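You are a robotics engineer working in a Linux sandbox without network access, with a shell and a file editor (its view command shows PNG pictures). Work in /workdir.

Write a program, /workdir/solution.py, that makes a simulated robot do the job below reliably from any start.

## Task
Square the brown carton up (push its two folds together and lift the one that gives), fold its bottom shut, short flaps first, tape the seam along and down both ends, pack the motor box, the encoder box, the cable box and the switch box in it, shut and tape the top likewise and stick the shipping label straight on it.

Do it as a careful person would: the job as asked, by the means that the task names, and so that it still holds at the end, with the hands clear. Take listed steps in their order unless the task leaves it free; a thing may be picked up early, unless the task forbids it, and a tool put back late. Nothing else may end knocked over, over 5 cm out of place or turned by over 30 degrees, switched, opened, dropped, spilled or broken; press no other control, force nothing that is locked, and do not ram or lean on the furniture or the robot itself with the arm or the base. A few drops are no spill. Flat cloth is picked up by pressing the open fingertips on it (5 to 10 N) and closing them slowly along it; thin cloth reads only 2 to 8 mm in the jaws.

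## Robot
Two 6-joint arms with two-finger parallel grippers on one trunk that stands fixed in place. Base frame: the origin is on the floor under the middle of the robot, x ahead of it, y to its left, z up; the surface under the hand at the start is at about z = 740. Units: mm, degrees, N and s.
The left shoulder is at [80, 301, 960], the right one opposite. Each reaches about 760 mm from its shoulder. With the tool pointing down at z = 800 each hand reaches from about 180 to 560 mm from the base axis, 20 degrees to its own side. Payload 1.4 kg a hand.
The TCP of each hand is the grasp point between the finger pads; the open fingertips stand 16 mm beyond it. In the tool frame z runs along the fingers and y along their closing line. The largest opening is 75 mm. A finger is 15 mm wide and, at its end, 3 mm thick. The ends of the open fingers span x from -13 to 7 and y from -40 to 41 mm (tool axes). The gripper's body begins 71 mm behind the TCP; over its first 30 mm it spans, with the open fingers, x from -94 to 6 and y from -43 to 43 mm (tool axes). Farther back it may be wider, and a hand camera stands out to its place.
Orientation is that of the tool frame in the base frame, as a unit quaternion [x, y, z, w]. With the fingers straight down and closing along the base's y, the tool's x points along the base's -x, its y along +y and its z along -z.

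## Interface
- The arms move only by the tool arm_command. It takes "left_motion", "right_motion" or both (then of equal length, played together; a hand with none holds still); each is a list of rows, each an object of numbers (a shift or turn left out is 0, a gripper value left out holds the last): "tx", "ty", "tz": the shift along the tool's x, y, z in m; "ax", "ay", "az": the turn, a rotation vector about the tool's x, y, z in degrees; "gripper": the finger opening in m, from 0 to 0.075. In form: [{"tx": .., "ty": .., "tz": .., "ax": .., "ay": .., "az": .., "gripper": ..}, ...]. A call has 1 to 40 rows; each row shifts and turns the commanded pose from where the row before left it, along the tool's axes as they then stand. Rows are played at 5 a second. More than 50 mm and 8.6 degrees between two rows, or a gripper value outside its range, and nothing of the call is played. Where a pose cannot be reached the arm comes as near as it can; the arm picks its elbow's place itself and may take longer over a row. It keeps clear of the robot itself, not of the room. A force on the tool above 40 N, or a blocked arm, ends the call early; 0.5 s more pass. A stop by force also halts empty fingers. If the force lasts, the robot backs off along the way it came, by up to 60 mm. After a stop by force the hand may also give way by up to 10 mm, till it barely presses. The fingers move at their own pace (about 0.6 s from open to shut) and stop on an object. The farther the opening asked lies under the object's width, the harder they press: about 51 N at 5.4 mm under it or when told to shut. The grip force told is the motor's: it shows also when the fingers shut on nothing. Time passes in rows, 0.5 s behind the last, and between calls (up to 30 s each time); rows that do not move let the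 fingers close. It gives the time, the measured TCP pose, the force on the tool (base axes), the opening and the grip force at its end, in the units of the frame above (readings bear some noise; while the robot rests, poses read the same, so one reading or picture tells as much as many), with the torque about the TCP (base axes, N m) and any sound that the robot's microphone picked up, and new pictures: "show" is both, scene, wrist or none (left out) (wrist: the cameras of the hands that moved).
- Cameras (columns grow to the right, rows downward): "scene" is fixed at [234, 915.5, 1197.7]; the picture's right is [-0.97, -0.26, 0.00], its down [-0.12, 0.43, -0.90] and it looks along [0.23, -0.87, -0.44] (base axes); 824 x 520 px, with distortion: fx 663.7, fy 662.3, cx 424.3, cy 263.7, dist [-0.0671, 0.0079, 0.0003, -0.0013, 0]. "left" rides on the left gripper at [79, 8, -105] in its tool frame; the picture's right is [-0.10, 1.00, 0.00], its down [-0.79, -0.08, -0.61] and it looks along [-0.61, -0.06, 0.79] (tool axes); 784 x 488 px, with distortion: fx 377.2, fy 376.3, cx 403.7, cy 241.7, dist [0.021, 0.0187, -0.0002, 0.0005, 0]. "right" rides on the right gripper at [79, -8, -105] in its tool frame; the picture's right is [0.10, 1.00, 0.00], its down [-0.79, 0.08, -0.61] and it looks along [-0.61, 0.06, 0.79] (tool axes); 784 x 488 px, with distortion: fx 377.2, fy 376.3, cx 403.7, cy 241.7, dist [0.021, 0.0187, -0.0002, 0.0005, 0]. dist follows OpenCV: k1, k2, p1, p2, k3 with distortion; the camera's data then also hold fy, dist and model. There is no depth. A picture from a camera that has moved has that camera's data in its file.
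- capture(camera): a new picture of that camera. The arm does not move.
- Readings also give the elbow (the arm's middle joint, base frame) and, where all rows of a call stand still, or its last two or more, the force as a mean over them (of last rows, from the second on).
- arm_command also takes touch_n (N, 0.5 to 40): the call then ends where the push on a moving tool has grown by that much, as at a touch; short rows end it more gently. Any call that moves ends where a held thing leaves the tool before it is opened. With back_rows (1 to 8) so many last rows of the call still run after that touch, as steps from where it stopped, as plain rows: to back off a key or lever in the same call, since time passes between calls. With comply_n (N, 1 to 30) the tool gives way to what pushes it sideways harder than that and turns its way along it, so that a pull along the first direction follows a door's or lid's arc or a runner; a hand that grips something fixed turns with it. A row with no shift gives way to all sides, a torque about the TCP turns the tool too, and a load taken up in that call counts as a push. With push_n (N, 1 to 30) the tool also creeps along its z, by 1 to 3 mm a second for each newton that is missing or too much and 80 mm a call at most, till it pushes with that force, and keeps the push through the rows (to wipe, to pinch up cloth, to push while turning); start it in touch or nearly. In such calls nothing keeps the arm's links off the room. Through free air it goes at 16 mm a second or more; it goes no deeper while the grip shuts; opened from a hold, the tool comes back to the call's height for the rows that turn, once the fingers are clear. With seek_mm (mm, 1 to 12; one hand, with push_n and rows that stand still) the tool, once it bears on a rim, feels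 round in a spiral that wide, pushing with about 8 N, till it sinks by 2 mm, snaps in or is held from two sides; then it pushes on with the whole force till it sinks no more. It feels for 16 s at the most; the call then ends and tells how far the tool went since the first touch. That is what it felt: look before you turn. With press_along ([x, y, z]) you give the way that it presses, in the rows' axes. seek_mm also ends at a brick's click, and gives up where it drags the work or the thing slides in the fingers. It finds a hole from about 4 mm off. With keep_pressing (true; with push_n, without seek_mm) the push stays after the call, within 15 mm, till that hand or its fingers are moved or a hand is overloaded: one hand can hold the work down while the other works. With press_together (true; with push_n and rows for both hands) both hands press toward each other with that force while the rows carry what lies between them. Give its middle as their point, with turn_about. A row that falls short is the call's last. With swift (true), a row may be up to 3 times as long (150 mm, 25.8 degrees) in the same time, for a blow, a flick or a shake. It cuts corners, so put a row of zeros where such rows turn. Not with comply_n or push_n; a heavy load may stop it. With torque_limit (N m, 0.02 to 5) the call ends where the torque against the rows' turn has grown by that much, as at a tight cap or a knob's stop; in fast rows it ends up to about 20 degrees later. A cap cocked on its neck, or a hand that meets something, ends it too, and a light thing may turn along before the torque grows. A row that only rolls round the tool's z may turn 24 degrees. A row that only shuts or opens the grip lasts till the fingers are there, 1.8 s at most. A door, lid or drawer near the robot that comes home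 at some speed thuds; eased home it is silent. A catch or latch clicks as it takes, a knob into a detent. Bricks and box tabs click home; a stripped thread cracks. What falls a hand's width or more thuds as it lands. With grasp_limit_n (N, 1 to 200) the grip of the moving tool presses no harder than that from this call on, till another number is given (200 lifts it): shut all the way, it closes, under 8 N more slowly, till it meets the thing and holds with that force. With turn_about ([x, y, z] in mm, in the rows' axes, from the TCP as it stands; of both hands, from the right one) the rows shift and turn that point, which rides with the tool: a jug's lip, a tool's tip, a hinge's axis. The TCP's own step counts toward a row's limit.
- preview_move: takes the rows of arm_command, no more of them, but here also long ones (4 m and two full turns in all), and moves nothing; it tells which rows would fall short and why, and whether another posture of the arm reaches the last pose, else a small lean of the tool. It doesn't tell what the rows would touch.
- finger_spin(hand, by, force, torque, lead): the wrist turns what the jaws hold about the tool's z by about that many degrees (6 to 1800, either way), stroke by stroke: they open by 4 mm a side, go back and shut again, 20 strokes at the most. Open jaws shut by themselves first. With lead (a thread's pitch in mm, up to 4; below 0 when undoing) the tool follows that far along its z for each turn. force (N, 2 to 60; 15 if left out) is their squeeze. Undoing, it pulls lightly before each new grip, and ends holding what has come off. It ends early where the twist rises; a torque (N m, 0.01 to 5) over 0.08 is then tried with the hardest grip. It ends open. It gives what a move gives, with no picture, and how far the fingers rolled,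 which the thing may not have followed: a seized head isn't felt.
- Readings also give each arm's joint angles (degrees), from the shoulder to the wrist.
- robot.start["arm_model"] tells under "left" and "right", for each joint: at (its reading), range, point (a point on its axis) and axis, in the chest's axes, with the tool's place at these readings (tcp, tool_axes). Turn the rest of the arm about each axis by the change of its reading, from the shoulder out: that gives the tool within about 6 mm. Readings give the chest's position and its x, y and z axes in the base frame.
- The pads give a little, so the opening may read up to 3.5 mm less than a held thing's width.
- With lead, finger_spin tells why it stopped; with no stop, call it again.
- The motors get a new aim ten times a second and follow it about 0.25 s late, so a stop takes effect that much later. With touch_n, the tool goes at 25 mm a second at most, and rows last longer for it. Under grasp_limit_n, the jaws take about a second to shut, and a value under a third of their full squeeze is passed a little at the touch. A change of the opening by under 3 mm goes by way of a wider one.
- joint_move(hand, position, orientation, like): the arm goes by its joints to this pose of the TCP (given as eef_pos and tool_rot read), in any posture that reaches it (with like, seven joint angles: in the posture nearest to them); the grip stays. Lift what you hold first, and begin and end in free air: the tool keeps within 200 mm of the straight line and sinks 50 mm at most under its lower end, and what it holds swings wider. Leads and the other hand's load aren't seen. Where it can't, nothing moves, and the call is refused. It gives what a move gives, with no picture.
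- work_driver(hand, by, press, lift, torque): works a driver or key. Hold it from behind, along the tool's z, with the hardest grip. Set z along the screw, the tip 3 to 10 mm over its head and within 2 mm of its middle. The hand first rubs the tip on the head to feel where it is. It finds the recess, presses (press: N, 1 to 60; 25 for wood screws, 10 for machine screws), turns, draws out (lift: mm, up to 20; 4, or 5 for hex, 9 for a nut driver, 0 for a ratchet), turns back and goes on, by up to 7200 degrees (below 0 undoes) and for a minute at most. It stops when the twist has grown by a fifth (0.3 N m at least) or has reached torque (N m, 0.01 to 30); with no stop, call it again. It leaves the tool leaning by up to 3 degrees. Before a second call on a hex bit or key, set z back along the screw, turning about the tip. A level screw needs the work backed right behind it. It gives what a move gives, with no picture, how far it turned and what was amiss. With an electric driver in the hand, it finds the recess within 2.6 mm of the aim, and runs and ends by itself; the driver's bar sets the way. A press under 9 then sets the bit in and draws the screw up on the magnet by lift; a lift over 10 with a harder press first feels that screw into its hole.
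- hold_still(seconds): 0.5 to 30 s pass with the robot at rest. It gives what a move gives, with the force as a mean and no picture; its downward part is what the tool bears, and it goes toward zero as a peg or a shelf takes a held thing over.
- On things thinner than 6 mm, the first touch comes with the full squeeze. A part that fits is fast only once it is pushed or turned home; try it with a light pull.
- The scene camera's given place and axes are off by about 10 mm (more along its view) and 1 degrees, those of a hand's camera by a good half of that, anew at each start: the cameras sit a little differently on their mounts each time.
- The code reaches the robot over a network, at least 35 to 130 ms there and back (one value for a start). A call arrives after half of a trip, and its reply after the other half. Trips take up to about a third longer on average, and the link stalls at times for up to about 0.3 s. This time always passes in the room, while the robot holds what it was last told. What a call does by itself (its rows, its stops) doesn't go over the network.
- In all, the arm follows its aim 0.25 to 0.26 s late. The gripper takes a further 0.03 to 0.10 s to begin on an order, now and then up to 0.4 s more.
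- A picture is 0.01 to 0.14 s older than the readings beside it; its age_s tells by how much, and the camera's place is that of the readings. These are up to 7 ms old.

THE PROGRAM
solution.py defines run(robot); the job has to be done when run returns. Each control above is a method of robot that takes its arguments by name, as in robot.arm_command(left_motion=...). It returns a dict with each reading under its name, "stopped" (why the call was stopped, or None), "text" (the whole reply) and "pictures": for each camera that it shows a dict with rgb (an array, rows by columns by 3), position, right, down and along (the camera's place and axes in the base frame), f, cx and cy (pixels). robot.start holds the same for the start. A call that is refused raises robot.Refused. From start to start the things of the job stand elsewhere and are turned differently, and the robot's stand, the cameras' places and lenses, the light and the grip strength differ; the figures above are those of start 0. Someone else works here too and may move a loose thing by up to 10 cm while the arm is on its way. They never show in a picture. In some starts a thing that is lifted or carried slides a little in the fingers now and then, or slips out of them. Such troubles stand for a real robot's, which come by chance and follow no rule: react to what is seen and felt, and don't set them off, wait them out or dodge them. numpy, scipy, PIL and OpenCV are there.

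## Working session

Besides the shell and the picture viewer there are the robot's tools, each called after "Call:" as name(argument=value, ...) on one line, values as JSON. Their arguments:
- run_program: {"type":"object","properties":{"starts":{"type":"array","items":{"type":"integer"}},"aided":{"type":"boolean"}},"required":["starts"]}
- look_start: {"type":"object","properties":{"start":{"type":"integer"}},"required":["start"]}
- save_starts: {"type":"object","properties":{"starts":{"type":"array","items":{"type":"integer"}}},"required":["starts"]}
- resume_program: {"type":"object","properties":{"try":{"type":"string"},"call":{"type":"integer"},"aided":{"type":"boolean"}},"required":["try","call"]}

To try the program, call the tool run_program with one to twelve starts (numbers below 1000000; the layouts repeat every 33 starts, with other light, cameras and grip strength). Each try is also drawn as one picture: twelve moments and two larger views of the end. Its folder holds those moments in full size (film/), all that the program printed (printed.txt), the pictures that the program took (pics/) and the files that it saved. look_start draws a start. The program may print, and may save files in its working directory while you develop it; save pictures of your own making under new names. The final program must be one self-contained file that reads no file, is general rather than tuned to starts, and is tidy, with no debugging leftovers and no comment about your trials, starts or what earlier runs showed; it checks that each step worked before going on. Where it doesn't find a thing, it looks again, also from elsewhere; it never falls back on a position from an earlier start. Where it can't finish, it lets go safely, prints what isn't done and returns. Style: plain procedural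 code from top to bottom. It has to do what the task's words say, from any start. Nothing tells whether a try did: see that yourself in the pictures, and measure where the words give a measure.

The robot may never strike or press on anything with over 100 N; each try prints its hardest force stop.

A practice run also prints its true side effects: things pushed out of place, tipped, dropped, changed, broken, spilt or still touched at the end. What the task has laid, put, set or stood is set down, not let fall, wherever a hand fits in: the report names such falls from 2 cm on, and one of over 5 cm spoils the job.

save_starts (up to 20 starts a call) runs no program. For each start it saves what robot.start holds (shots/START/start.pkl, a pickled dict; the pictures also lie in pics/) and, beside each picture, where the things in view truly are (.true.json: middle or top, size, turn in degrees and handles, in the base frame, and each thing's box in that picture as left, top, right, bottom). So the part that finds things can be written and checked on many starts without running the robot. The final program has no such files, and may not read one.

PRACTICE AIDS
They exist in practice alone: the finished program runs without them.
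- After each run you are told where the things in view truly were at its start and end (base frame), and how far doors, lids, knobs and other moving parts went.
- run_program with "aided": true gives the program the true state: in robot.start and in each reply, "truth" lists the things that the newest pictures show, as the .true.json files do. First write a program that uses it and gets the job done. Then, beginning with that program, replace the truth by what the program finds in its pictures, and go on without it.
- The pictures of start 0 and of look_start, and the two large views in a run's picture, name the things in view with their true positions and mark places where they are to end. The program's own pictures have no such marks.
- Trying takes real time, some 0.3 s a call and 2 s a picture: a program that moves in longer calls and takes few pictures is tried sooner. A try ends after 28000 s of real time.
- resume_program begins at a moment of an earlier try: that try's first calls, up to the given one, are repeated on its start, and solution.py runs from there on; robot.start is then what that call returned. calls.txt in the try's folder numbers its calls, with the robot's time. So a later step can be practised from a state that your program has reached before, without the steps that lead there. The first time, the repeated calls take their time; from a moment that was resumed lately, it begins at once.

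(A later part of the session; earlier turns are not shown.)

View /tmp/a.png

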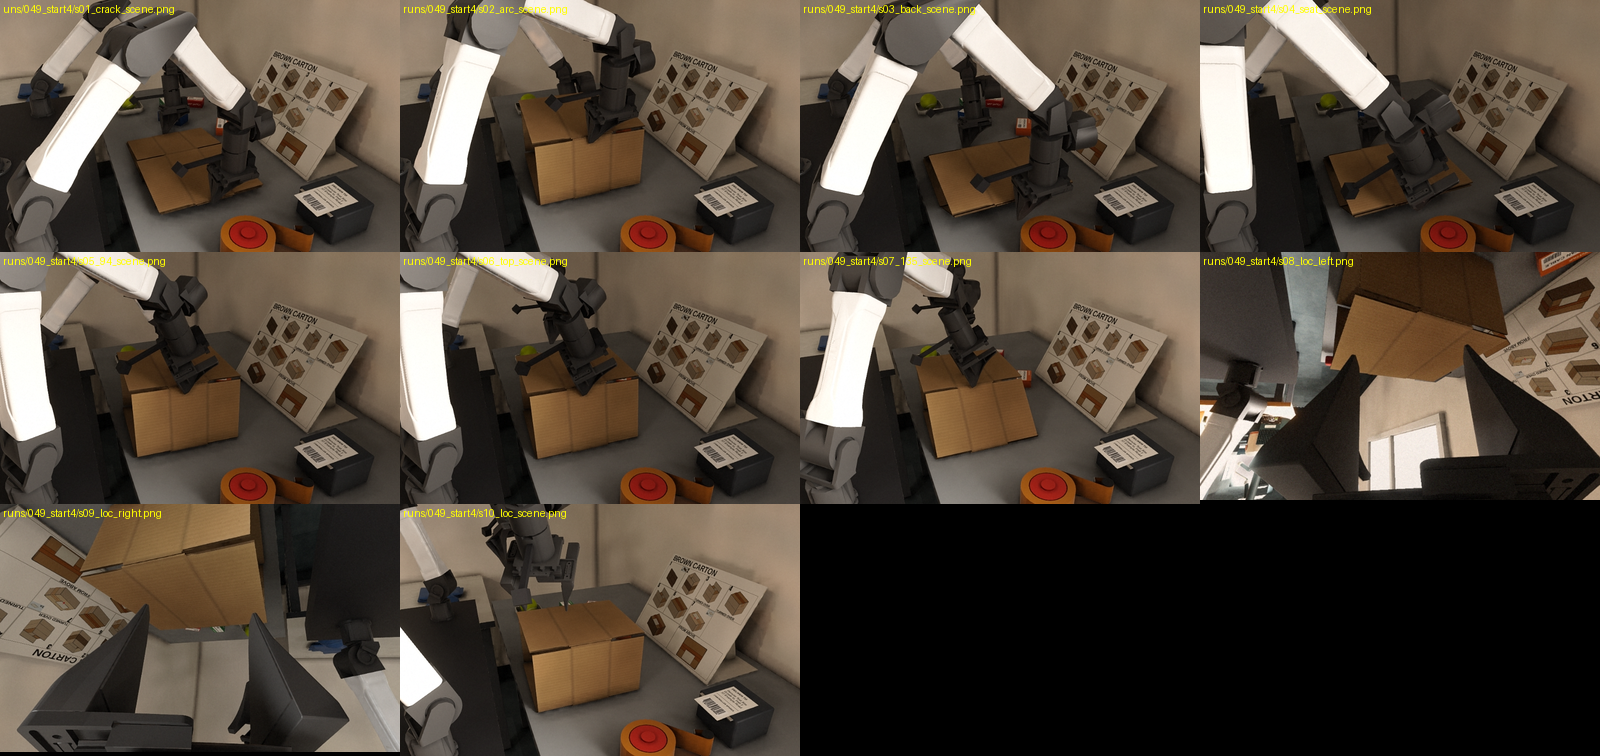

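```bash
cd /workdir && ls && cat src/motion.py
```

```text
__pycache__
exp
pics
runs
shots
solution.py
src
start0
tools
import numpy as np
import cv2
from scipy.optimize import least_squares
from scipy.spatial.transform import Rotation

# ---------------------------------------------------------------- geometry

X, Y, Z = np.eye(3)
DOWN = np.diag([-1.0, 1.0, -1.0])
TABLE = 740.0
SIDES = ("left", "right")
SIGN = {"left": 1.0, "right": -1.0}
OTHER = {"left": "right", "right": "left"}


class Failed(Exception):
    """A step of the job did not work and cannot be put right."""


def vec(*values):
    return np.array(values, float)


def unit(v):
    return v / np.linalg.norm(v)


def from_rotvec(degrees):
    return cv2.Rodrigues(np.radians(degrees))[0]


def turn(axis, degrees):
    return from_rotvec(axis * degrees)


def rotvec(R):
    return np.degrees(Rotation.from_matrix(R).as_rotvec())


def cross(a, b):
    return vec(a[1] * b[2] - a[2] * b[1], a[2] * b[0] - a[0] * b[2], a[0] * b[1] - a[1] * b[0])


def heading(degrees):
    return vec(np.cos(np.radians(degrees)), np.sin(np.radians(degrees)), 0)


def bearing(v):
    return np.degrees(np.arctan2(v[1], v[0]))


def wrap(degrees, period=360.0):
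    return (degrees + period / 2) % period - period / 2


def tool(along, camera_side):
    """Tool orientation with the fingers along one direction and the camera toward another."""
    z = unit(np.asarray(along, float))
    x = unit(camera_side - z * np.dot(camera_side, z))
    return np.column_stack([x, cross(z, x), z])


def leaning(azimuth, tilt, roll=0):
    """Tool orientation with the fingers tilted from straight down toward an azimuth, the camera under them."""
    return turn(Z, azimuth) @ turn(Y, -tilt) @ DOWN @ turn(Z, roll)


def shifted(pose, shift):
    return pose[0] + shift, pose[1]


def at(point, R, local=(0, 0, 13)):
    """The tool pose that puts a point given in the tool frame on a point of the room."""
    return np.asarray(point, float) - R @ np.asarray(local, float), R


# ---------------------------------------------------------------- arm model

SHOULDER = {"left": vec(60, 300, 960), "right": vec(60, -300, 960)}
UPPER_ARM, FOREARM, FOREARM_BEND, WRIST_LINK, HAND, TCP_OFFSET = 264.0, 252.2, 13.75, 74.0, 166.3, 44.0
FINGERTIP = vec(0, 0, 13)
JOINT_LOW = vec(-148, -88, 16, -88, -88, -118)
JOINT_HIGH = vec(148, 118, 175, 88, 88, 118)
JOINT_STIFFNESS = vec(80, 80, 80, 10, 10, 10)  # N m per radian


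def joints_for(side, p, R):
    """Azimuth, shoulder, elbow, pitch, yaw and roll for a tool pose; the elbow goes under its limit out of reach."""
    w = p - HAND * R[:, 2] - TCP_OFFSET * R[:, 0] - SHOULDER[side]
    azimuth = bearing(w)
    out, across, z = heading(azimuth), heading(azimuth + 90), R[:, 2]
    slope = (np.arctan2(z @ out, z[2]) + np.pi / 4) % (2 * np.pi) - np.pi / 4
    x0 = cross(across, np.sin(slope) * out + np.cos(slope) * Z)
    roll = np.arctan2(R[:, 0] @ cross(z, x0), R[:, 0] @ x0)
    a = w @ out - 20 - WRIST_LINK * np.sin(slope)
    b = w[2] - WRIST_LINK * np.cos(slope)
    c = (a * a + b * b - UPPER_ARM ** 2 - FOREARM ** 2) / (2 * UPPER_ARM * FOREARM)
    bend = np.arccos(np.clip(c, -1, 1))
    shoulder = np.degrees(np.arctan2(a, b) - np.arctan2(FOREARM * np.sin(bend), UPPER_ARM + FOREARM * np.cos(bend)))
    elbow = np.degrees(bend) + FOREARM_BEND
    return vec(azimuth, shoulder, elbow - 100 * max(c - 1, 0), np.degrees(slope) - shoulder - elbow,
               np.degrees(np.arcsin(np.clip(z @ across, -1, 1))), np.degrees(roll))


def pose_for(side, q):
    def link(angle):
        return np.sin(np.radians(angle)) * heading(q[0]) + np.cos(np.radians(angle)) * Z

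    slope = q[1] + q[2] + q[3]
    w = (SHOULDER[side] + 20 * heading(q[0]) + UPPER_ARM * link(q[1])
         + FOREARM * link(q[1] + q[2] - FOREARM_BEND) + WRIST_LINK * link(slope))
    R = turn(Z, q[0]) @ turn(Y, slope) @ turn(X, -q[4]) @ turn(Z, q[5])
    return w + HAND * R[:, 2] + TCP_OFFSET * R[:, 0], R


def margin(side, p, R):
    """Degrees that the tightest joint has left at a tool pose; negative out of reach."""
    q = joints_for(side, p, R) - state["offset"][side]
    return min((q - JOINT_LOW).min(), (JOINT_HIGH - q).min())


def give(side, q, push, local):
    """How far the joints give, in degrees, when a point of the tool pushes with a force."""
    places = [p + R @ local for p, R in (pose_for(side, q + step) for step in np.r_[np.zeros((1, 6)), 0.01 * np.eye(6)])]
    torques = (np.array(places[1:]) - places[0]) @ push / 1000 / np.radians(0.01)
    return np.degrees(torques / JOINT_STIFFNESS)


def pressing(side, pose, push, local=FINGERTIP):
    """The pose to ask of the soft arm so that it stands at this pose while a point of the tool pushes with a force."""
    check_reach(side, [pose])
    q = joints_for(side, *pose)
    return pose_for(side, q + give(side, q, push, local))


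# ---------------------------------------------------------------- motion

state = {"robot": None, "reading": None, "aim": {}, "sent": {}, "load": {side: None for side in SIDES},
         "offset": {side: np.zeros(6) for side in SIDES}}


def read_pose(side):
    r = state["reading"]
    return np.array(r[side + "_eef_pos"], float), Rotation.from_quat(r[side + "_tool_rot"]).as_matrix()


def read_joints(side):
    a, s = state["reading"][side + "_joint angles"], SIGN[side]
    return vec(-s * a[0], a[1], a[3], a[4], s * (a[5] - 90), -s * a[6])


def measured(side):
    """Where the tool truly is: the motors' readings, corrected by the calibrated joint offsets."""
    return pose_for(side, read_joints(side) + state["offset"][side])


def resync(side):
    state["aim"][side], state["sent"][side] = measured(side), read_pose(side)


def opening(side):
    return state["reading"][side + "_gripper_width"]


def force(side):
    r = state["reading"]
    return np.array(r.get(side + "_mean force", r[side + "_wrist_force"]), float)


def aim(side):
    return state["aim"][side]


def begin(robot):
    state["robot"], state["reading"] = robot, robot.start
    for side in SIDES:
        state["offset"][side] = np.zeros(6)
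        resync(side)


def between(a, b, t):
    return a[0] + t * (b[0] - a[0]), a[1] @ from_rotvec(t * rotvec(a[1].T @ b[1]))


def check_reach(side, poses):
    for p, R in poses:
        if margin(side, p, R) < -6:
            raise Failed(f"the {side} hand cannot reach {np.round(p)}")


def play(paths, grips=None, **options):
    """Play one pose per row for each hand in paths; returns why the robot stopped, or None."""
    for side, path in paths.items():
        check_reach(side, path)
    count = len(next(iter(paths.values())))
    for first in range(0, count, 40):
        motions = {}
        for side, path in paths.items():
            rows, (p, R) = [], state["sent"][side]
            for pose in path[first:first + 40]:
                q = joints_for(side, *pose)
                if state["load"][side]:
                    q = q + give(side, q, *state["load"][side])
                p2, R2 = pose_for(side, np.clip(q - state["offset"][side], JOINT_LOW, JOINT_HIGH))
                step = np.r_[R.T @ (p2 - p) / 1000, rotvec(R.T @ R2)]
                rows.append(dict(zip(("tx", "ty", "tz", "ax", "ay", "az"), map(float, step))))
                p, R = p2, R2
            if grips and side in grips:
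                rows[0]["gripper"] = float(np.clip(grips[side], 0, 75)) / 1000
            motions[side + "_motion"] = rows
            state["aim"][side], state["sent"][side] = pose, (p, R)
        state["reading"] = state["robot"].arm_command(**motions, **options)
        why = state["reading"]["stopped"] or ("out of reach" if "out of reach" in state["reading"]["text"] else None)
        if why:
            for side in paths:
                resync(side)
            return why
    return None


def move(speed=200, spin=39, grips=None, **arguments):
    """Move hands in straight lines through their waypoints, in step; speed in mm/s, spin in degrees/s."""
    ways = {side: arguments.pop(side) for side in SIDES if side in arguments}
    ways = {side: [aim(side)] + (way if isinstance(way, list) else [way]) for side, way in ways.items()}
    paths = {side: [] for side in ways}
    for k in range(1, max(map(len, ways.values()))):
        legs = {side: (way[min(k - 1, len(way) - 1)], way[min(k, len(way) - 1)]) for side, way in ways.items()}
        seconds = max(max(np.linalg.norm(b[0] - a[0]) / speed, np.linalg.norm(rotvec(a[1].T @ b[1])) / spin)
                      for a, b in legs.values())
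        count = max(1, int(np.ceil(seconds * 5)))
        for side, (a, b) in legs.items():
            paths[side] += [between(a, b, (i + 1) / count) for i in range(count)]
    return play(paths, grips, **arguments)


def swing(grips=None, **goals):
    """Move hands to their goals with every joint turning evenly."""
    for side, goal in goals.items():
        check_reach(side, [goal])
    ends = {side: (joints_for(side, *aim(side)), joints_for(side, *goal)) for side, goal in goals.items()}
    ways = {side: [pose_for(side, a + (b - a) * t) for t in np.linspace(0, 1, 61)[1:-1]] + [goals[side]]
            for side, (a, b) in ends.items()}
    paths, last = {side: [] for side in ways}, {side: aim(side) for side in ways}
    for k in range(60):
        far = k == 59 or any(np.linalg.norm(way[k + 1][0] - last[side][0]) > 45
                             or np.linalg.norm(rotvec(last[side][1].T @ way[k + 1][1])) > 7.8 for side, way in ways.items())
        if far:
            for side, way in ways.items():
                paths[side].append(way[k])
                last[side] = way[k]
    return move(speed=232, spin=40.5, grips=grips, **paths)


def grip(rows=1, **widths):
    options = {key: widths.pop(key) for key in list(widths) if key not in SIDES}
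    return play({side: [aim(side)] * rows for side in widths}, widths, **options)


def both(poses):
    """Waypoints for move, from a list of poses by hand."""
    return {side: [pose[side] for pose in poses] for side in poses[0]}


def wait(seconds):
    state["reading"] = state["robot"].hold_still(seconds=seconds)


def tip(side, local=FINGERTIP):
    p, R = measured(side)
    return p + R @ local


def picture(camera):
    return state["robot"].capture(camera=camera)["pictures"][camera]
```

```bash
cd /workdir && cat src/carton.py && cat src/dev.py src/dev2.py && cat exp/p1.py && cat tools/build.sh tools/last.sh
```

```text
# ---------------------------------------------------------------- squaring and moving the carton

LONG, WIDE, WALL, FLAP = 240.0, 170.0, 101.0, 85.0  # from fold to fold
SQUARE_YAW, TAPING_YAW = -90.0, -40.0
WALL_MIDDLE = {"lying": 829.0, "inverted": 876.0, "upright": 794.0}
REST = {"left": (vec(290, 330, 1040), leaning(-25, 25)), "right": (vec(290, -330, 1040), leaning(25, 25))}


def axes_of(yaw):
    """Level directions along the carton's length (to the robot's right) and across it (away from the robot)."""
    return heading(yaw), heading(yaw + 90)


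def rest(*sides):
    swing(**{side: REST[side] for side in sides or SIDES})


def squeeze_poses(fold, yaw, angle, push, straddle=False):
    """Both hands on the carton's two folds, with the short walls raised to an angle; fold is the left one."""
    u, _ = axes_of(yaw)
    corner = fold + LONG * u + WIDE * (np.cos(np.radians(angle)) * u + np.sin(np.radians(angle)) * Z)
    along = unit(corner - fold)
    rise = np.clip((angle - 15) / 45, 0, 1)
    frame = turn(Z, yaw + 90)
    left = at(fold - (3 + 2 * rise) * u + (7 * rise - 5) * Z, frame @ turn(X, -12 - 24 * rise) @ DOWN)
    if straddle:
        outer = vec(0, -37.5, 14)
        spot = corner + (6 - 10 * np.clip((90 - angle) / 20, 0, 1)) * u - 15 * Z
        right = pressing("right", at(spot, frame @ turn(X, 20) @ leaning(0, 25), outer), -push * along, outer)
    else:
        spot = corner + 6 * u - (9 + 6 * rise) * Z
        right = pressing("right", at(spot, frame @ turn(X, 5 + 10 * rise) @ DOWN), -push * along)
    return {"left": pressing("left", left, push * along - Z), "right": right}


def opening_push(angle):
    return min(22.0, 4.0 / np.sin(np.radians(angle)))


def crack_open(middle, yaw):
    """Push the two folds of the flat carton together and lift the right one, which gives."""
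    u, _ = axes_of(yaw)
    fold = middle - (LONG + WIDE) / 2 * u + 4 * Z
    touch = squeeze_poses(fold, yaw, 1.4, 0)
    apart = {side: shifted(touch[side], -9 * SIGN[side] * u) for side in SIDES}
    swing(grips={"left": 0, "right": 0}, **{side: shifted(apart[side], 110 * Z) for side in SIDES})
    move(**{side: shifted(apart[side], 14 * Z) for side in SIDES})
    move(speed=30, **{side: shifted(apart[side], -3 * Z) for side in SIDES})
    move(speed=50, **squeeze_poses(fold, yaw, 1.4, 6))
    move(speed=70, **both([squeeze_poses(fold, yaw, angle, push) for angle, push in ((7.5, 6), (7.5, 22))]))
    return fold


def raise_walls(fold, yaw, station):
    """Raise the short walls while sliding the carton to the station, and bend them past square so that they stay."""
    goal = station - LONG / 2 * heading(SQUARE_YAW) + 4 * Z

    def on_the_way(angle):
        return (fold + (goal - fold) * np.clip((angle - 20) / 60, 0, 1),
                yaw + (SQUARE_YAW - yaw) * np.clip((angle - 45) / 45, 0, 1), angle, opening_push(angle))

    move(speed=80, **both([squeeze_poses(*on_the_way(angle)) for angle in (9, 11, 14, 17, 20, *range(25, 91, 5))]))
    dev('arc')
    wait(2)
    back = [squeeze_poses(goal, SQUARE_YAW, angle, push) for angle, push in ((70, 1.5), (50, 0.5), (35, 0), (20, 0))]
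    move(speed=150, **both(back))
    dev('back')
    seat = squeeze_poses(goal, SQUARE_YAW, 30, 0, True)
    move(right=[shifted(aim("right"), vec(0, -15, 60)), shifted(seat["right"], vec(0, -15, 80))])
    grip(2, right=75)
    move(speed=100, right=shifted(seat["right"], vec(0, -10, 0)))
    dev('seat')
    move(speed=120, **both([squeeze_poses(goal, SQUARE_YAW, angle, 3, True) for angle in (35, 45, 55, 65, 75, 85, 94)]))
    dev('94')

    def on_top(angle, down, along=0.0):
        u, inner = heading(SQUARE_YAW), vec(0, 39, 14)
        spot = goal + (LONG - 68) * u + WIDE * (np.cos(np.radians(angle)) * u + np.sin(np.radians(angle)) * Z) + 3 * Z
        R = turn(X, np.interp(angle, (94, 125), (20, 3))) @ leaning(0, 25)
        return pressing("right", at(spot, R, inner), -down * Z - along * u, inner)

    move(speed=60, right=on_top(94, 7, 2))
    move(left=[shifted(aim("left"), vec(0, 30, 50)), shifted(aim("left"), vec(0, 130, 150))])
    dev('top')
    move(speed=100, right=[on_top(100, 7, 1.5), on_top(110, 6.5, 0.5), on_top(120, 5), on_top(128, 5), on_top(135, 5)])
    dev('135')
    wait(3)
    move(speed=100, right=[on_top(125, 2), on_top(112, 1), on_top(100, 0), shifted(on_top(90, 0), 50 * Z)])


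def wall_hold(side, point, yaw, spread, pitch, gap=0.0, push=0.0):
    """Open fingertips on a short wall; the fingers are spread from its normal and pitched about it."""
    u, v = axes_of(yaw)
    n, a, b, ends = SIGN[side] * u, np.radians(spread), np.radians(pitch), vec(7, 0, 14)
    R = tool(np.cos(a) * n + np.sin(a) * (np.cos(b) * v - np.sin(b) * Z), n)
    return pressing(side, at(point - (LONG / 2 + 4 + gap) * n, R, ends), push * (n + 0.1 * Z), ends)


def quarter_turn(middle, yaw, station, before, after, below, ahead, grasp):
    """Take the carton by its short walls and roll it away from the robot by 90 degrees, onto the station.

    below and ahead tell how far it reaches from its walls' middle, grasp where it is held (ahead, up)."""
    def hold(t, lift=0.0, gap=0.0, push=0.0, ease=0.0):
        a, heading_now = np.radians(90 * t), yaw + (SQUARE_YAW - yaw) * t
        point = middle + (station - middle) * t + (below * np.cos(a) + ahead * np.sin(a) + lift) * Z
        point = point + turn(heading(heading_now), -90 * t) @ (grasp[0] * heading(heading_now + 90) + grasp[1] * Z)
        spread = 34 + 14 * t * (after == "upright")
        return {side: wall_hold(side, point, heading_now, spread, 30 + 90 * t - ease, gap, push) for side in SIDES}

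    swing(grips={"left": 75, "right": 75}, **hold(0, 60, 55))
    move(**hold(0, 0, 28))
    move(speed=60, **hold(0, push=6))
    dev('held')
    move(speed=120, spin=30, **both([hold(t, 22, push=6) for t in np.linspace(0, 1, 13)]))
    move(speed=40, **hold(1, -3, push=6))
    dev('down')
    move(speed=80, **both([hold(1, 0, 25), hold(1, 25, 55, ease=15), hold(1, 90, 90, ease=45)]))


def slide(middle, yaw, goal, goal_yaw, height, drag=0.7):
    """Slide the standing carton to another place and heading between two closed fingertips."""
    def hold(t, gap=0.0, push=0.0, back=0.0):
        u, v = axes_of(yaw + (goal_yaw - yaw) * t)
        poses = {}
        for side, spread, pitch in (("left", 55, 80), ("right", 58, 45)):
            n, a, b = SIGN[side] * u, np.radians(spread), np.radians(pitch)
            R = tool(np.cos(a) * n + np.sin(a) * (np.cos(b) * v - np.sin(b) * Z), n) @ turn(Z, 90 * SIGN[side])
            spot = middle + (goal - middle) * t + (height - TABLE) * Z - (LONG / 2 + 6 + gap) * n - back * R[:, 2]
            poses[side] = pressing(side, at(spot, R), push * n - (t > 0) * (push > 0) * drag * SIGN[side] * np.sign(goal_yaw - yaw) * v)
        return poses

    swing(grips={"left": 0, "right": 0}, **hold(0, 25, back=80))
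    move(**hold(0, 22))
    move(speed=60, **hold(0, push=6))
    move(speed=90, spin=25, **both([hold(t, push=6) for t in np.linspace(0, 1, 9)[1:]]))
    dev('slid')
    move(speed=80, **both([hold(1, 20), hold(1, 25, back=80)]))


# ---------------------------------------------------------------- flaps

def on_flap(hinge, inward, angle, radius, gap):
    """A point off the outer face of a flap that is bent in by an angle, and that face's normal."""
    a = np.radians(angle)
    normal = np.sin(a) * Z - np.cos(a) * inward
    return hinge + radius * (np.sin(a) * inward + np.cos(a) * Z) + gap * normal, normal


def bending(angle):
    """The share of its full resistance that a flap puts up at an angle."""
    return min(1.0, (angle + 2) / 17)


def fold_short_flaps(middle, yaw, top, farthest):
    """Bend both short flaps in past level and hold them there, so that they spring back to about level."""
    u, _ = axes_of(yaw)

    def hands(angle, push=0.0, radius=58, gap=8):
        poses, tilt = {}, np.radians(np.interp(angle, (90, 150), (30, 16)))
        for side in SIDES:
            n = SIGN[side] * u
            spot, normal = on_flap(middle + (top - 6.5 - TABLE) * Z - LONG / 2 * n, n, angle, radius, gap)
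            poses[side] = pressing(side, at(spot, tool(np.sin(tilt) * n - np.cos(tilt) * Z, -n), (-3, 0, 13)), -push * normal)
        return poses

    swing(grips={"left": 0, "right": 0}, **hands(0, radius=85, gap=65))
    move(**hands(0, gap=22))
    move(speed=100, **both([hands(angle, 4.3 * bending(angle)) for angle in (0, *np.linspace(15, farthest, 10))]))
    dev('short')
    wait(5)
    move(speed=120, **both([hands(angle) for angle in np.linspace(farthest - 20, 70, 4)] + [hands(45, radius=75, gap=35)]))
    move(**{side: shifted(aim(side), vec(0, 90 * SIGN[side], 30)) for side in SIDES})


def near_flap_pose(middle, yaw, top, angle, push=0.0, along=10, radius=60, gap=5, extra=0.0):
    u, v = axes_of(yaw)
    spot, normal = on_flap(middle + (top - 2.5 - TABLE) * Z + along * u - 86.5 * v, v, angle, radius, gap)
    return pressing("right", at(spot, leaning(yaw + 100, 40, 40)), extra * v - push * normal)


def far_flap_pose(middle, yaw, top, angle, push=0.0, along=-45, radius=66, gap=3, width=44):
    """The left hand astride the far flap: the pad of its outer finger bends it, the other lands on the near flap."""
    u, v = axes_of(yaw)
    spot, normal = on_flap(middle + (top - 2.5 - TABLE) * Z + along * u + 86.5 * v, -v, angle, radius, gap)
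    return pressing("left", at(spot - width / 2 * v, leaning(yaw, 40)), -push * normal)


def fold_long_flaps(middle, yaw, top):
    """Shut the near flap against a brace on the far one, then the far one; the left hand stays to hold both."""
    u, v = axes_of(yaw)

    def near(angle, push=0.0, **how):
        return near_flap_pose(middle, yaw, top, angle, push, **how)

    def far(angle, push=0.0, **how):
        return far_flap_pose(middle, yaw, top, angle, push, **how)

    def brace(push=0.0, radius=45, gap=3):
        return far(0, push, along=10, radius=radius, gap=gap, width=60)

    swing(grips={"left": 60, "right": 0}, left=brace(radius=135, gap=22), right=near(0, radius=100, gap=50))
    move(left=brace(gap=22), right=near(0, gap=20))
    dev('pre')
    angles = (0, 8, 16, 24, 32, 40, 50, 60, 70)
    move(speed=60, left=[brace(7 * bending(a) * np.cos(np.radians(a + 12))) for a in angles],
         right=[near(a, 7.5 * bending(a)) for a in angles])
    dev('near70')
    move(speed=60, left=[brace(0.7)] * 2, right=[near(80, 9, along=16, gap=3), near(90, 18, along=22, radius=55, gap=2)])
    dev('near90')
    move(speed=120, left=[far(0, along=10, gap=10), far(0, gap=10)], grips={"left": 44})
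    angles = (0, 8, 16, 26, 38, 50, 65, 80)
    move(speed=70, left=[far(a, 8 * bending(a)) for a in angles],
         right=[near(90, 18, along=22, radius=55, gap=2, extra=8 * bending(a) * np.cos(np.radians(a))) for a in angles])
    dev('far80')
    move(speed=60, left=far(90, 20, gap=2))
    off = near(90, along=22, radius=55, gap=2)
    move(speed=150, right=[off, shifted(off, 40 * Z - 20 * v), shifted(off, 70 * Z - 150 * v)])

# ---------------------------------------------------------------- DEV ONLY
import json, pickle, time
np.set_printoptions(precision=1, suppress=True, linewidth=200)
_log = open('log.txt', 'a', buffering=1)
_n = [0]
def log(*a):
    print(*a, file=_log)
class Spy:
    def __init__(s, r):
        s.r = r; s.start = r.start; s.Refused = r.Refused; s.n = 0; s.truth = r.start.get('truth'); s.t0=time.time(); s.quiet=False
    def __getattr__(s, name):
        def f(**k):
            r = getattr(s.r, name)(**k); s.n += 1
            if 'truth' in r: s.truth = r['truth']
            if 'time' in r:
                keep = {a: b for a, b in state.items() if a not in ('robot', 'reading')}
                why = r.get('stopped') or 'out of reach' in r['text']
                with open('states.pkl', 'ab') as fh:
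                    pickle.dump((s.n, r['time'], r['left_eef_pos'], r['right_eef_pos'], keep, [x for x in SIDES if why and x + '_motion' in k]), fh)
                o = {a: b for a, b in k.items() if 'motion' not in a}
                t = f"#{s.n} t={r['time']} rt={time.time()-s.t0:.0f} {o if o else ''}"
                for side in SIDES:
                    if side + '_motion' in k or name != 'arm_command':
                        state['reading'] = r; p = measured(side)[0]; e = p - state['aim'][side][0]
                        t += f" {side[0].upper()}{p} e{e} F{np.array(r[side+'_wrist_force'])} w{r[side+'_gripper_width']}"
                extra = [l for l in r['text'].split('\n') if not l.startswith(('left_', 'right_', 'time', 'chest', 'left joints', 'right joints'))]
                if not s.quiet or why: log(t, ' ; '.join(extra).replace('the force on the tool changed by as much as was asked; the commanded pose now lies on the row\'s line, as far along as the tool got','touch'))
            return r
        return f
def snap(*cams, tag=''):
    out = []
    for c in cams:
        pic = picture(c); _n[0] += 1
        name = f's{_n[0]:02d}_{tag}_{c}'
        cv2.imwrite(name + '.png', pic['rgb'][..., ::-1])
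        d = {k: v for k, v in pic.items() if k != 'rgb'}
        pickle.dump({'cam': d, 'truth': state['robot'].truth, 'reading': {k: v for k, v in state['reading'].items() if k not in ('pictures', 'text', 'truth')}}, open(name + '.pkl', 'wb'))
        log('snap', name, 'call', state['robot'].n); out.append(pic)
    return out
def truth(name=None):
    T = {t['name']: t for t in state['robot'].truth}
    return T if name is None else T.get(name)
def logtruth(key='carton'):
    o = []
    for n, t in sorted(truth().items()):
        if key in n and 'inside' not in n:
            n = n.replace('brown carton ', '')
            o.append(f"{''.join(w[:2] for w in n.split() if w != 'flap')}={t['now']:.1f}" if 'now' in t else f"{n}@{t.get('centre', t.get('top'))} yaw{t['yaw']} tilt{t.get('tilt')}")
    log('   TRUE', ' '.join(o))
def side_tilt(deg): return turn(X, deg) @ DOWN
def tip(p, R): return (np.asarray(p,float) - 16*R[:,2], R)

OFF = {4: {'left': vec(0.2,0.1,0.3,-1.2,-0.6,2.5), 'right': vec(-1.0,0.6,0.2,-2.2,2.9,-2.1)}, 8: {'left': vec(0.9,-0.5,0.9,0.6,0.2,-0.2), 'right': vec(-0.5,-1.4,1.5,0.2,-0.6,-2.2)}}
def dev_begin(robot, start=4):
    begin(Spy(robot))
    for side in SIDES:
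        state['offset'][side] = OFF[start][side]; resync(side)
def dev_resume(robot):
    """restore the state of the try that is being resumed"""
    import glob
    begin(Spy(robot)); r = robot.start
    for f in sorted(glob.glob('/workdir/runs/*/states.pkl'), reverse=True):
        with open(f, 'rb') as fh:
            while True:
                try: n, t, lp, rp, keep, lost = pickle.load(fh)
                except EOFError: break
                if abs(t - r['time']) < 0.25 and np.abs(np.r_[lp, rp] - np.r_[r['left_eef_pos'], r['right_eef_pos']]).max() < 1.0:
                    state.update(keep)
                    calls = [l.split() for l in open(f.replace('states.pkl', 'calls.txt'))]
                    state['robot'].n = n = min((abs(float(c[1]) - t), int(c[0])) for c in calls if c[3] != 'capture')[1]
                    for side in lost: resync(side)
                    log('resumed', f, n); return True
    log('NO STATE FOUND', r['time'], r['left_eef_pos'], r['right_eef_pos'])
    for side in SIDES:
        state['offset'][side] = OFF[4][side]; resync(side)
def look_pose(side, target, dist, az, el, roll=0):
    d = np.cos(np.radians(el))*heading(az) - np.sin(np.radians(el))*Z
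    R = tool(d, -Z*np.cos(np.radians(el)) - heading(az)*np.sin(np.radians(el)))
    R = turn(d, roll) @ R @ turn(Y, 22)
    cam = target - dist*d
    return cam - R @ vec(79, 8*SIGN[side], -105), R
def tilted(az, tilt, roll=0):
    """tool leaning from straight down toward azimuth az"""
    return turn(Z, az) @ turn(Y, -tilt) @ DOWN @ turn(Z, roll)

_play = play
def play(paths, grips=None, **options):
    for side, path in paths.items():
        m = [margin(side, *pose) for pose in path]
        if min(m) < 3:
            k = int(np.argmin(m)); log('   LOW MARGIN', side, round(min(m), 1), path[k][0], joints_for(side, *path[k]))
    return _play(paths, grips, **options)
def carton_log(keys=('wall',)):
    o = []
    for n, t in sorted(truth().items()):
        if n == 'brown carton': o.append(f"c{t.get('centre')} yaw{t['yaw']} tilt{t.get('tilt')}")
        elif 'now' in t and any(k in n for k in keys) and 'back wall' not in n: o.append(f"{''.join(w[:2] for w in n.split()[2:] if w != 'flap')}={t['now']:.1f}")
    log('   TRUE', ' '.join(o))

def gun_log():
    for n,t in truth().items():
        if 'tape' in n: log('   TRUE',{k:v for k,v in t.items() if k not in('box','size')})

SHOW=None
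def dev(tag, cams=('scene',)):
    if SHOW is None or tag in SHOW:
        snap(*cams, tag=tag); carton_log(('left wall','flap') if FLAPS else ('left wall',))
FLAPS=False
def look_both(target, dist=430):
    swing(left=look_pose('left',target,dist,-62,38), right=look_pose('right',target,dist,62,38), grips={'left':75,'right':75})
def true_place(stage, guess=None, tag='loc'):
    """middle of the walls on the table, and yaw"""
    if guess is not None: look_both(guess+(WALL_MIDDLE[stage]-TABLE)*Z)
    snap('left','right','scene',tag=tag); carton_log(('left wall','flap'))
    t=truth('brown carton'); yaw=wrap(t['yaw']+65,180)-65; u,v=axes_of(yaw); c=vec(*t['centre'][:2],TABLE)
    if stage=='lying':
        w=truth('brown carton left wall') or truth('brown carton right wall') or {'now':90}
        return c+85*np.cos(np.radians(w['now']))*u,yaw
    return c+(87 if stage=='inverted' else -87)*v,yaw
def run(robot):
    dev_begin(robot)
    station=vec(400,0,TABLE)
    fold=crack_open(vec(430,20,TABLE),-90); dev('crack')
    raise_walls(fold,-90,station)
    m,yaw=true_place('lying',station); log(m,yaw)
#!/bin/bash
cd /workdir; cat src/motion.py src/carton.py src/tape.py src/dev.py src/dev2.py "$@" > solution.py; python3 -m py_compile solution.py
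#!/bin/bash
# show log of last run and montage of its snaps: last.sh cols width [glob]
cd /workdir; rm -f /tmp/a.png; R=${RUN:-$(ls -d runs/* | tail -1)}; echo $R; cut -c1-${CUT:-260} $R/log.txt | grep -v '^snap' | tail -${TAIL:-60}; cat $R/printed.txt | tail -8; python3 tools/montage.py /tmp/a.png ${1:-3} ${2:-600} $R/${3:-s*}.png
```

```bash
cd /workdir; ls exp; cat exp/gun.py
```

```text
cut.py
e1.py
e10.py
e11.py
e12.py
e13.py
e14.py
e15.py
e16.py
e17.py
e18.py
e19.py
e2.py
e20.py
e21.py
e22.py
e23.py
e24.py
e25.py
e26.py
e27.py
e28.py
e29.py
e3.py
e30.py
e31.py
e32.py
e33.py
e34.py
e4.py
e5.py
e6.py
e7.py
e8.py
e9.py
gun.py
p1.py
A0,DN,TAU=45,-9,-10
def gun_pose(roller,psi,phi,tau=None):
    t=heading(psi); f=np.radians(phi); a=-np.cos(f)*Z-np.sin(f)*t; b=np.sin(f)*Z-np.cos(f)*t
    G=np.column_stack([a,b,np.cross(a,b)])
    return roller+G@vec(A0-235,33.5,DN), G@turn(Y,-(TAU if tau is None else tau))@np.diag([1.,-1,-1])
def gun_local(point):
    """a point of the gun (a,b,n from the handle's middle) in the tool frame"""
    return (turn(Y,-TAU)@np.diag([1.,-1,-1])).T@(vec(*point)-vec(A0,0,DN))
ROLLER=gun_local((235,-33.5,0))
def roller_now():
    p,R=measured('right'); return p+R@ROLLER
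def gun_true(c,t):
    g=truth('red tape gun')
    if not g: return
    h=vec(*g['handles'][0]); d=vec(*g['centre'])-h; f=np.arctan2(-d@t,-d[2])-np.arctan2(18,94)
    a=-np.cos(f)*Z-np.sin(f)*t; b=np.sin(f)*Z-np.cos(f)*t; o=lambda x,y: vec((h+x*a+y*b-c)@t,(h+x*a+y*b-c)[2])
    log(f'   TRUE phi {np.degrees(f):.1f} roller',o(235,-33.5),'blade',o(224,-7),'roll',o(133,25.5),'x',g['centre'][0],h[0])
```

```bash
cd /workdir && cat exp/e32.py; echo ------; cat exp/e23.py; echo -----; cat exp/e21.py; echo ----; cat runs/049_start4/calls.txt | tail -8; cat tools/dry.py | head -60; cat /tmp/d1.py
```

```text
def run(robot):
    dev_resume(robot); rb=state['robot']
    c=vec(386,-2,930); t=heading(88)
    def P(s,z,phi,f=(0,0)): return pressing('right',gun_pose(c+s*t+z*Z,88,phi),f[0]*t+f[1]*Z,ROLLER)
    def go(tag,*w,cams=('scene',),**k):
        move(right=[P(*x) for x in w],speed=60,**k); log('   roller',roller_now()-c,'F',force('right'))
        snap(*cams,tag=tag); gun_true(c,t); carton_log(('bottom flap',))
    f=(0.3,-0.5)
    go('in',(150,-12,42,f),(128,-12,45,f),cams=('left',))
    go('down',(126,-35,47,f),cams=('left',))
    go('down',(123,-58,49,f),cams=('left',))
    cut_test([(135+10*k,-58,49-3*k) for k in range(3)])
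    snap('left',tag='out'); gun_true(c,t)
    cut_test([(135+10*k,-58,49-3*k) for k in range(3,14)])
    snap('left',tag='out'); gun_true(c,t); carton_log()
------
def run(robot):
    dev_resume(robot); rb=state['robot']
    state['load']={'left':None,'right':(4.2*Z,gun_local((110,5,-3)))}
    c=vec(385,-2,930); t=heading(88)
    def P(s,z,phi,f=(0,0)): return pressing('right',gun_pose(c+s*t+z*Z,88,phi),f[0]*t+f[1]*Z,ROLLER)
    def go(tag,*w,**k):
        move(right=[P(*x) for x in w],speed=60,**k); log('   roller',roller_now()-c,'F',force('right'))
        snap('scene',tag=tag); gun_log(); carton_log(('bottom flap',))
    go('pre',(-160,-65,0)); snap('left',tag='pre')
    go('touch',(-136,-65,0,(5,0)))
    go('up1',(-136,-30,0,(5,2)))
    go('up2',(-136,0,3,(5,3)))
    go('edge',(-132.5,8.5,5,(4,-2)),(-124,12,8,(3,-6)),(-100,12,12,(3,-8)))
    go('top',(-30,12,20,(3,-8))); snap('left',tag='top')
-----
def gun_log():
    for n,t in truth().items():
        if 'tape' in n: log('   TRUE',{k:v for k,v in t.items() if k!='box'})
def run(robot):
    dev_resume(robot); rb=state['robot']
    def G(h,yaw,a0,z,flip):
        a=heading(yaw); return (vec(h[0],h[1],z)+a0*a, tool(-Z,a if flip else -a))
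    h0,y0,h1,y1=(305,-389),10,(300,-420),75
    swing(right=G(h0,y0,10,900,0),grips={'right':60})
    snap('right',tag='pre'); gun_log()
    move(right=G(h0,y0,10,766,0),speed=120)
    grip(right=0)
    snap('right',tag='grip'); gun_log()
    move(right=[G(h0,y0,10,772,0),G(h1,y1,10,772,0),G(h1,y1,10,766,0)],speed=100)
    grip(right=60)
    move(right=G(h1,y1,10,850,0))
    snap('scene','right',tag='turned'); gun_log()
    swing(right=G(h1,y1,45,850,1))
    snap('scene','right',tag='flip'); gun_log()
----
21 32.8 s arm_command
22 32.9 s capture
23 36.5 s hold_still
24 38.8 s arm_command
25 41.4 s arm_command
26 41.4 s capture
27 41.5 s capture
28 41.6 s capture
"""dry run of solution.py with a fake robot: reports low margins and row-limit errors"""
import sys,pickle,numpy as np,os
os.chdir('/tmp'); 
g={'__name__':'x'}; exec(open('/workdir/solution.py').read(),g); globals().update({k:v for k,v in g.items() if not k.startswith('__')})
class Fake:
    Refused=Exception
    def __init__(s):
        s.start=pickle.load(open('/workdir/shots/4/start.pkl','rb')); s.r=dict(s.start); s.t=0
        s.P={d:(np.array(s.r[d+'_eef_pos']),Rotation.from_quat(s.r[d+'_tool_rot']).as_matrix()) for d in SIDES}; s.trace=[]
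    def out(s):
        for d in SIDES:
            p,R=s.P[d]; q=joints_for(d,p,R); sg=SIGN[d]
            s.r.update({d+'_eef_pos':list(p),d+'_tool_rot':list(Rotation.from_matrix(R).as_quat()),d+'_joint angles':[-sg*q[0],q[1],0,q[2],q[3],90+sg*q[4],-sg*q[5]]})
        s.r.update(time=round(s.t,1),stopped=None,text=''); return dict(s.r)
    def arm_command(s,**k):
        n=0
        for d in SIDES:
            for r in k.get(d+'_motion',[]):
                p,R=s.P[d]; t=np.array([r['tx'],r['ty'],r['tz']])*1000; a=np.array([r['ax'],r['ay'],r['az']])
                if np.linalg.norm(t)>50 or np.linalg.norm(a)>8.6: print('ROW TOO LONG',d,t,a,p)
                s.P[d]=(p+R@t,R@from_rotvec(a))
                if 'gripper' in r: s.r[d+'_gripper_width']=r['gripper']*1000
            n=max(n,len(k.get(d+'_motion',[])))
        s.t+=n*0.2+0.6; return s.out()
    def hold_still(s,seconds): s.t+=seconds; return s.out()
g['log']=lambda *a: print(*a) if not str(a[0]).startswith('#') else None
g['dev']=lambda *a,**k: None
def fake(): 
    f=Fake(); g['dev_begin'](f); return f
_b={}; exec(open('/workdir/tools/body.py').read(),_b)
OBST=[None]
def box_gap(A,c,yaw,hx,hy,z0,z1):
    d=A[:,:3]-c; a=np.maximum(abs(d@heading(yaw))-hx,0); b=np.maximum(abs(d@heading(yaw+90))-hy,0); z=np.maximum(np.maximum(A[:,2]-z1,z0-A[:,2]),0)
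    return (np.sqrt(a*a+b*b+z*z)-A[:,3]).min()
_sw=g['swing']; _pl=g['play']; rec=[None]
def _play2(paths,grips=None,**o):
    if rec[0] is not None: rec[0].append(paths)
    return _pl(paths,grips,**o)
def _swing2(grips=None,**goals):
    rec[0]=[]; a0={s:aim(s) for s in SIDES}; w={s:max(opening(s),(grips or {}).get(s,0)) for s in SIDES}; r=_sw(grips,**goals); P=rec[0][0]; rec[0]=None
    n=len(next(iter(P.values()))); ga=[];go={s:[] for s in SIDES}
    for k in range(n):
        A={s:_b['arm_pts'](s,*(P[s][k] if s in P else a0[s]),round(w[s])) for s in SIDES}
        ga.append(_b['gap'](A['left'][::4],A['right'][::4]))
        for s in P:
            if OBST[0]: go[s].append(box_gap(A[s],*OBST[0]))
    m={s:(round(min(v)),int(np.argmin(v)),n) for s,v in go.items() if v and min(v)<18}
    if m or min(ga)<25: print('   SWING',sys._getframe(1).f_code.co_name,'carton',m,'arms',round(min(ga)))
    return r
g['swing']=_swing2; g['play']=_play2
exec(open('/workdir/tools/dry.py').read())
for cx in (380,435):
    f=fake(); st=vec(cx,0,TABLE); ts=vec(cx,-45,TABLE); OBST[0]=None
    def step(n,fn,*a,ob=None):
        t=f.t; print(n,end=' '); r=fn(*a)
        if ob:
            OBST[0]=ob; look_both(ob[0]+vec(0,0,ob[-1]-740-100))
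        print(f'{f.t-t:.0f}s'); return r
    O=lambda c,y,z,hy=89:(c,y,124,hy,740,z)
    fold=step('crack',crack_open,vec(430,20,TABLE),-90); step('raise',raise_walls,fold,-90,st,ob=O(st,-90,918,136))
    step('turn1',quarter_turn,st,-90,st,'lying','inverted',89,136,(0,20),ob=O(st,-90,1012))
    step('short',fold_short_flaps,st,-90,930,151,ob=O(st,-90,1012))
    step('slide',slide,st,-90,ts,-40,890,ob=O(ts,-40,1012))
    step('long',fold_long_flaps,ts,-40,930,ob=O(ts,-40,930))
    step('slide',slide,ts,-40,st,-90,890,ob=O(st,-90,930))
    step('turn2',quarter_turn,st,-90,st,'inverted','lying',136,89,(-20,0),ob=O(st,-90,918,136))
    step('turn3',quarter_turn,st,-90,st,'lying','upright',89,54,(-30,25),ob=O(st,-90,930))
    step('short',fold_short_flaps,st,-90,848,126,ob=O(st,-90,930))
    step('slide',slide,st,-90,ts,-40,820,ob=O(ts,-40,930))
    step('long',fold_long_flaps,ts,-40,848)
```

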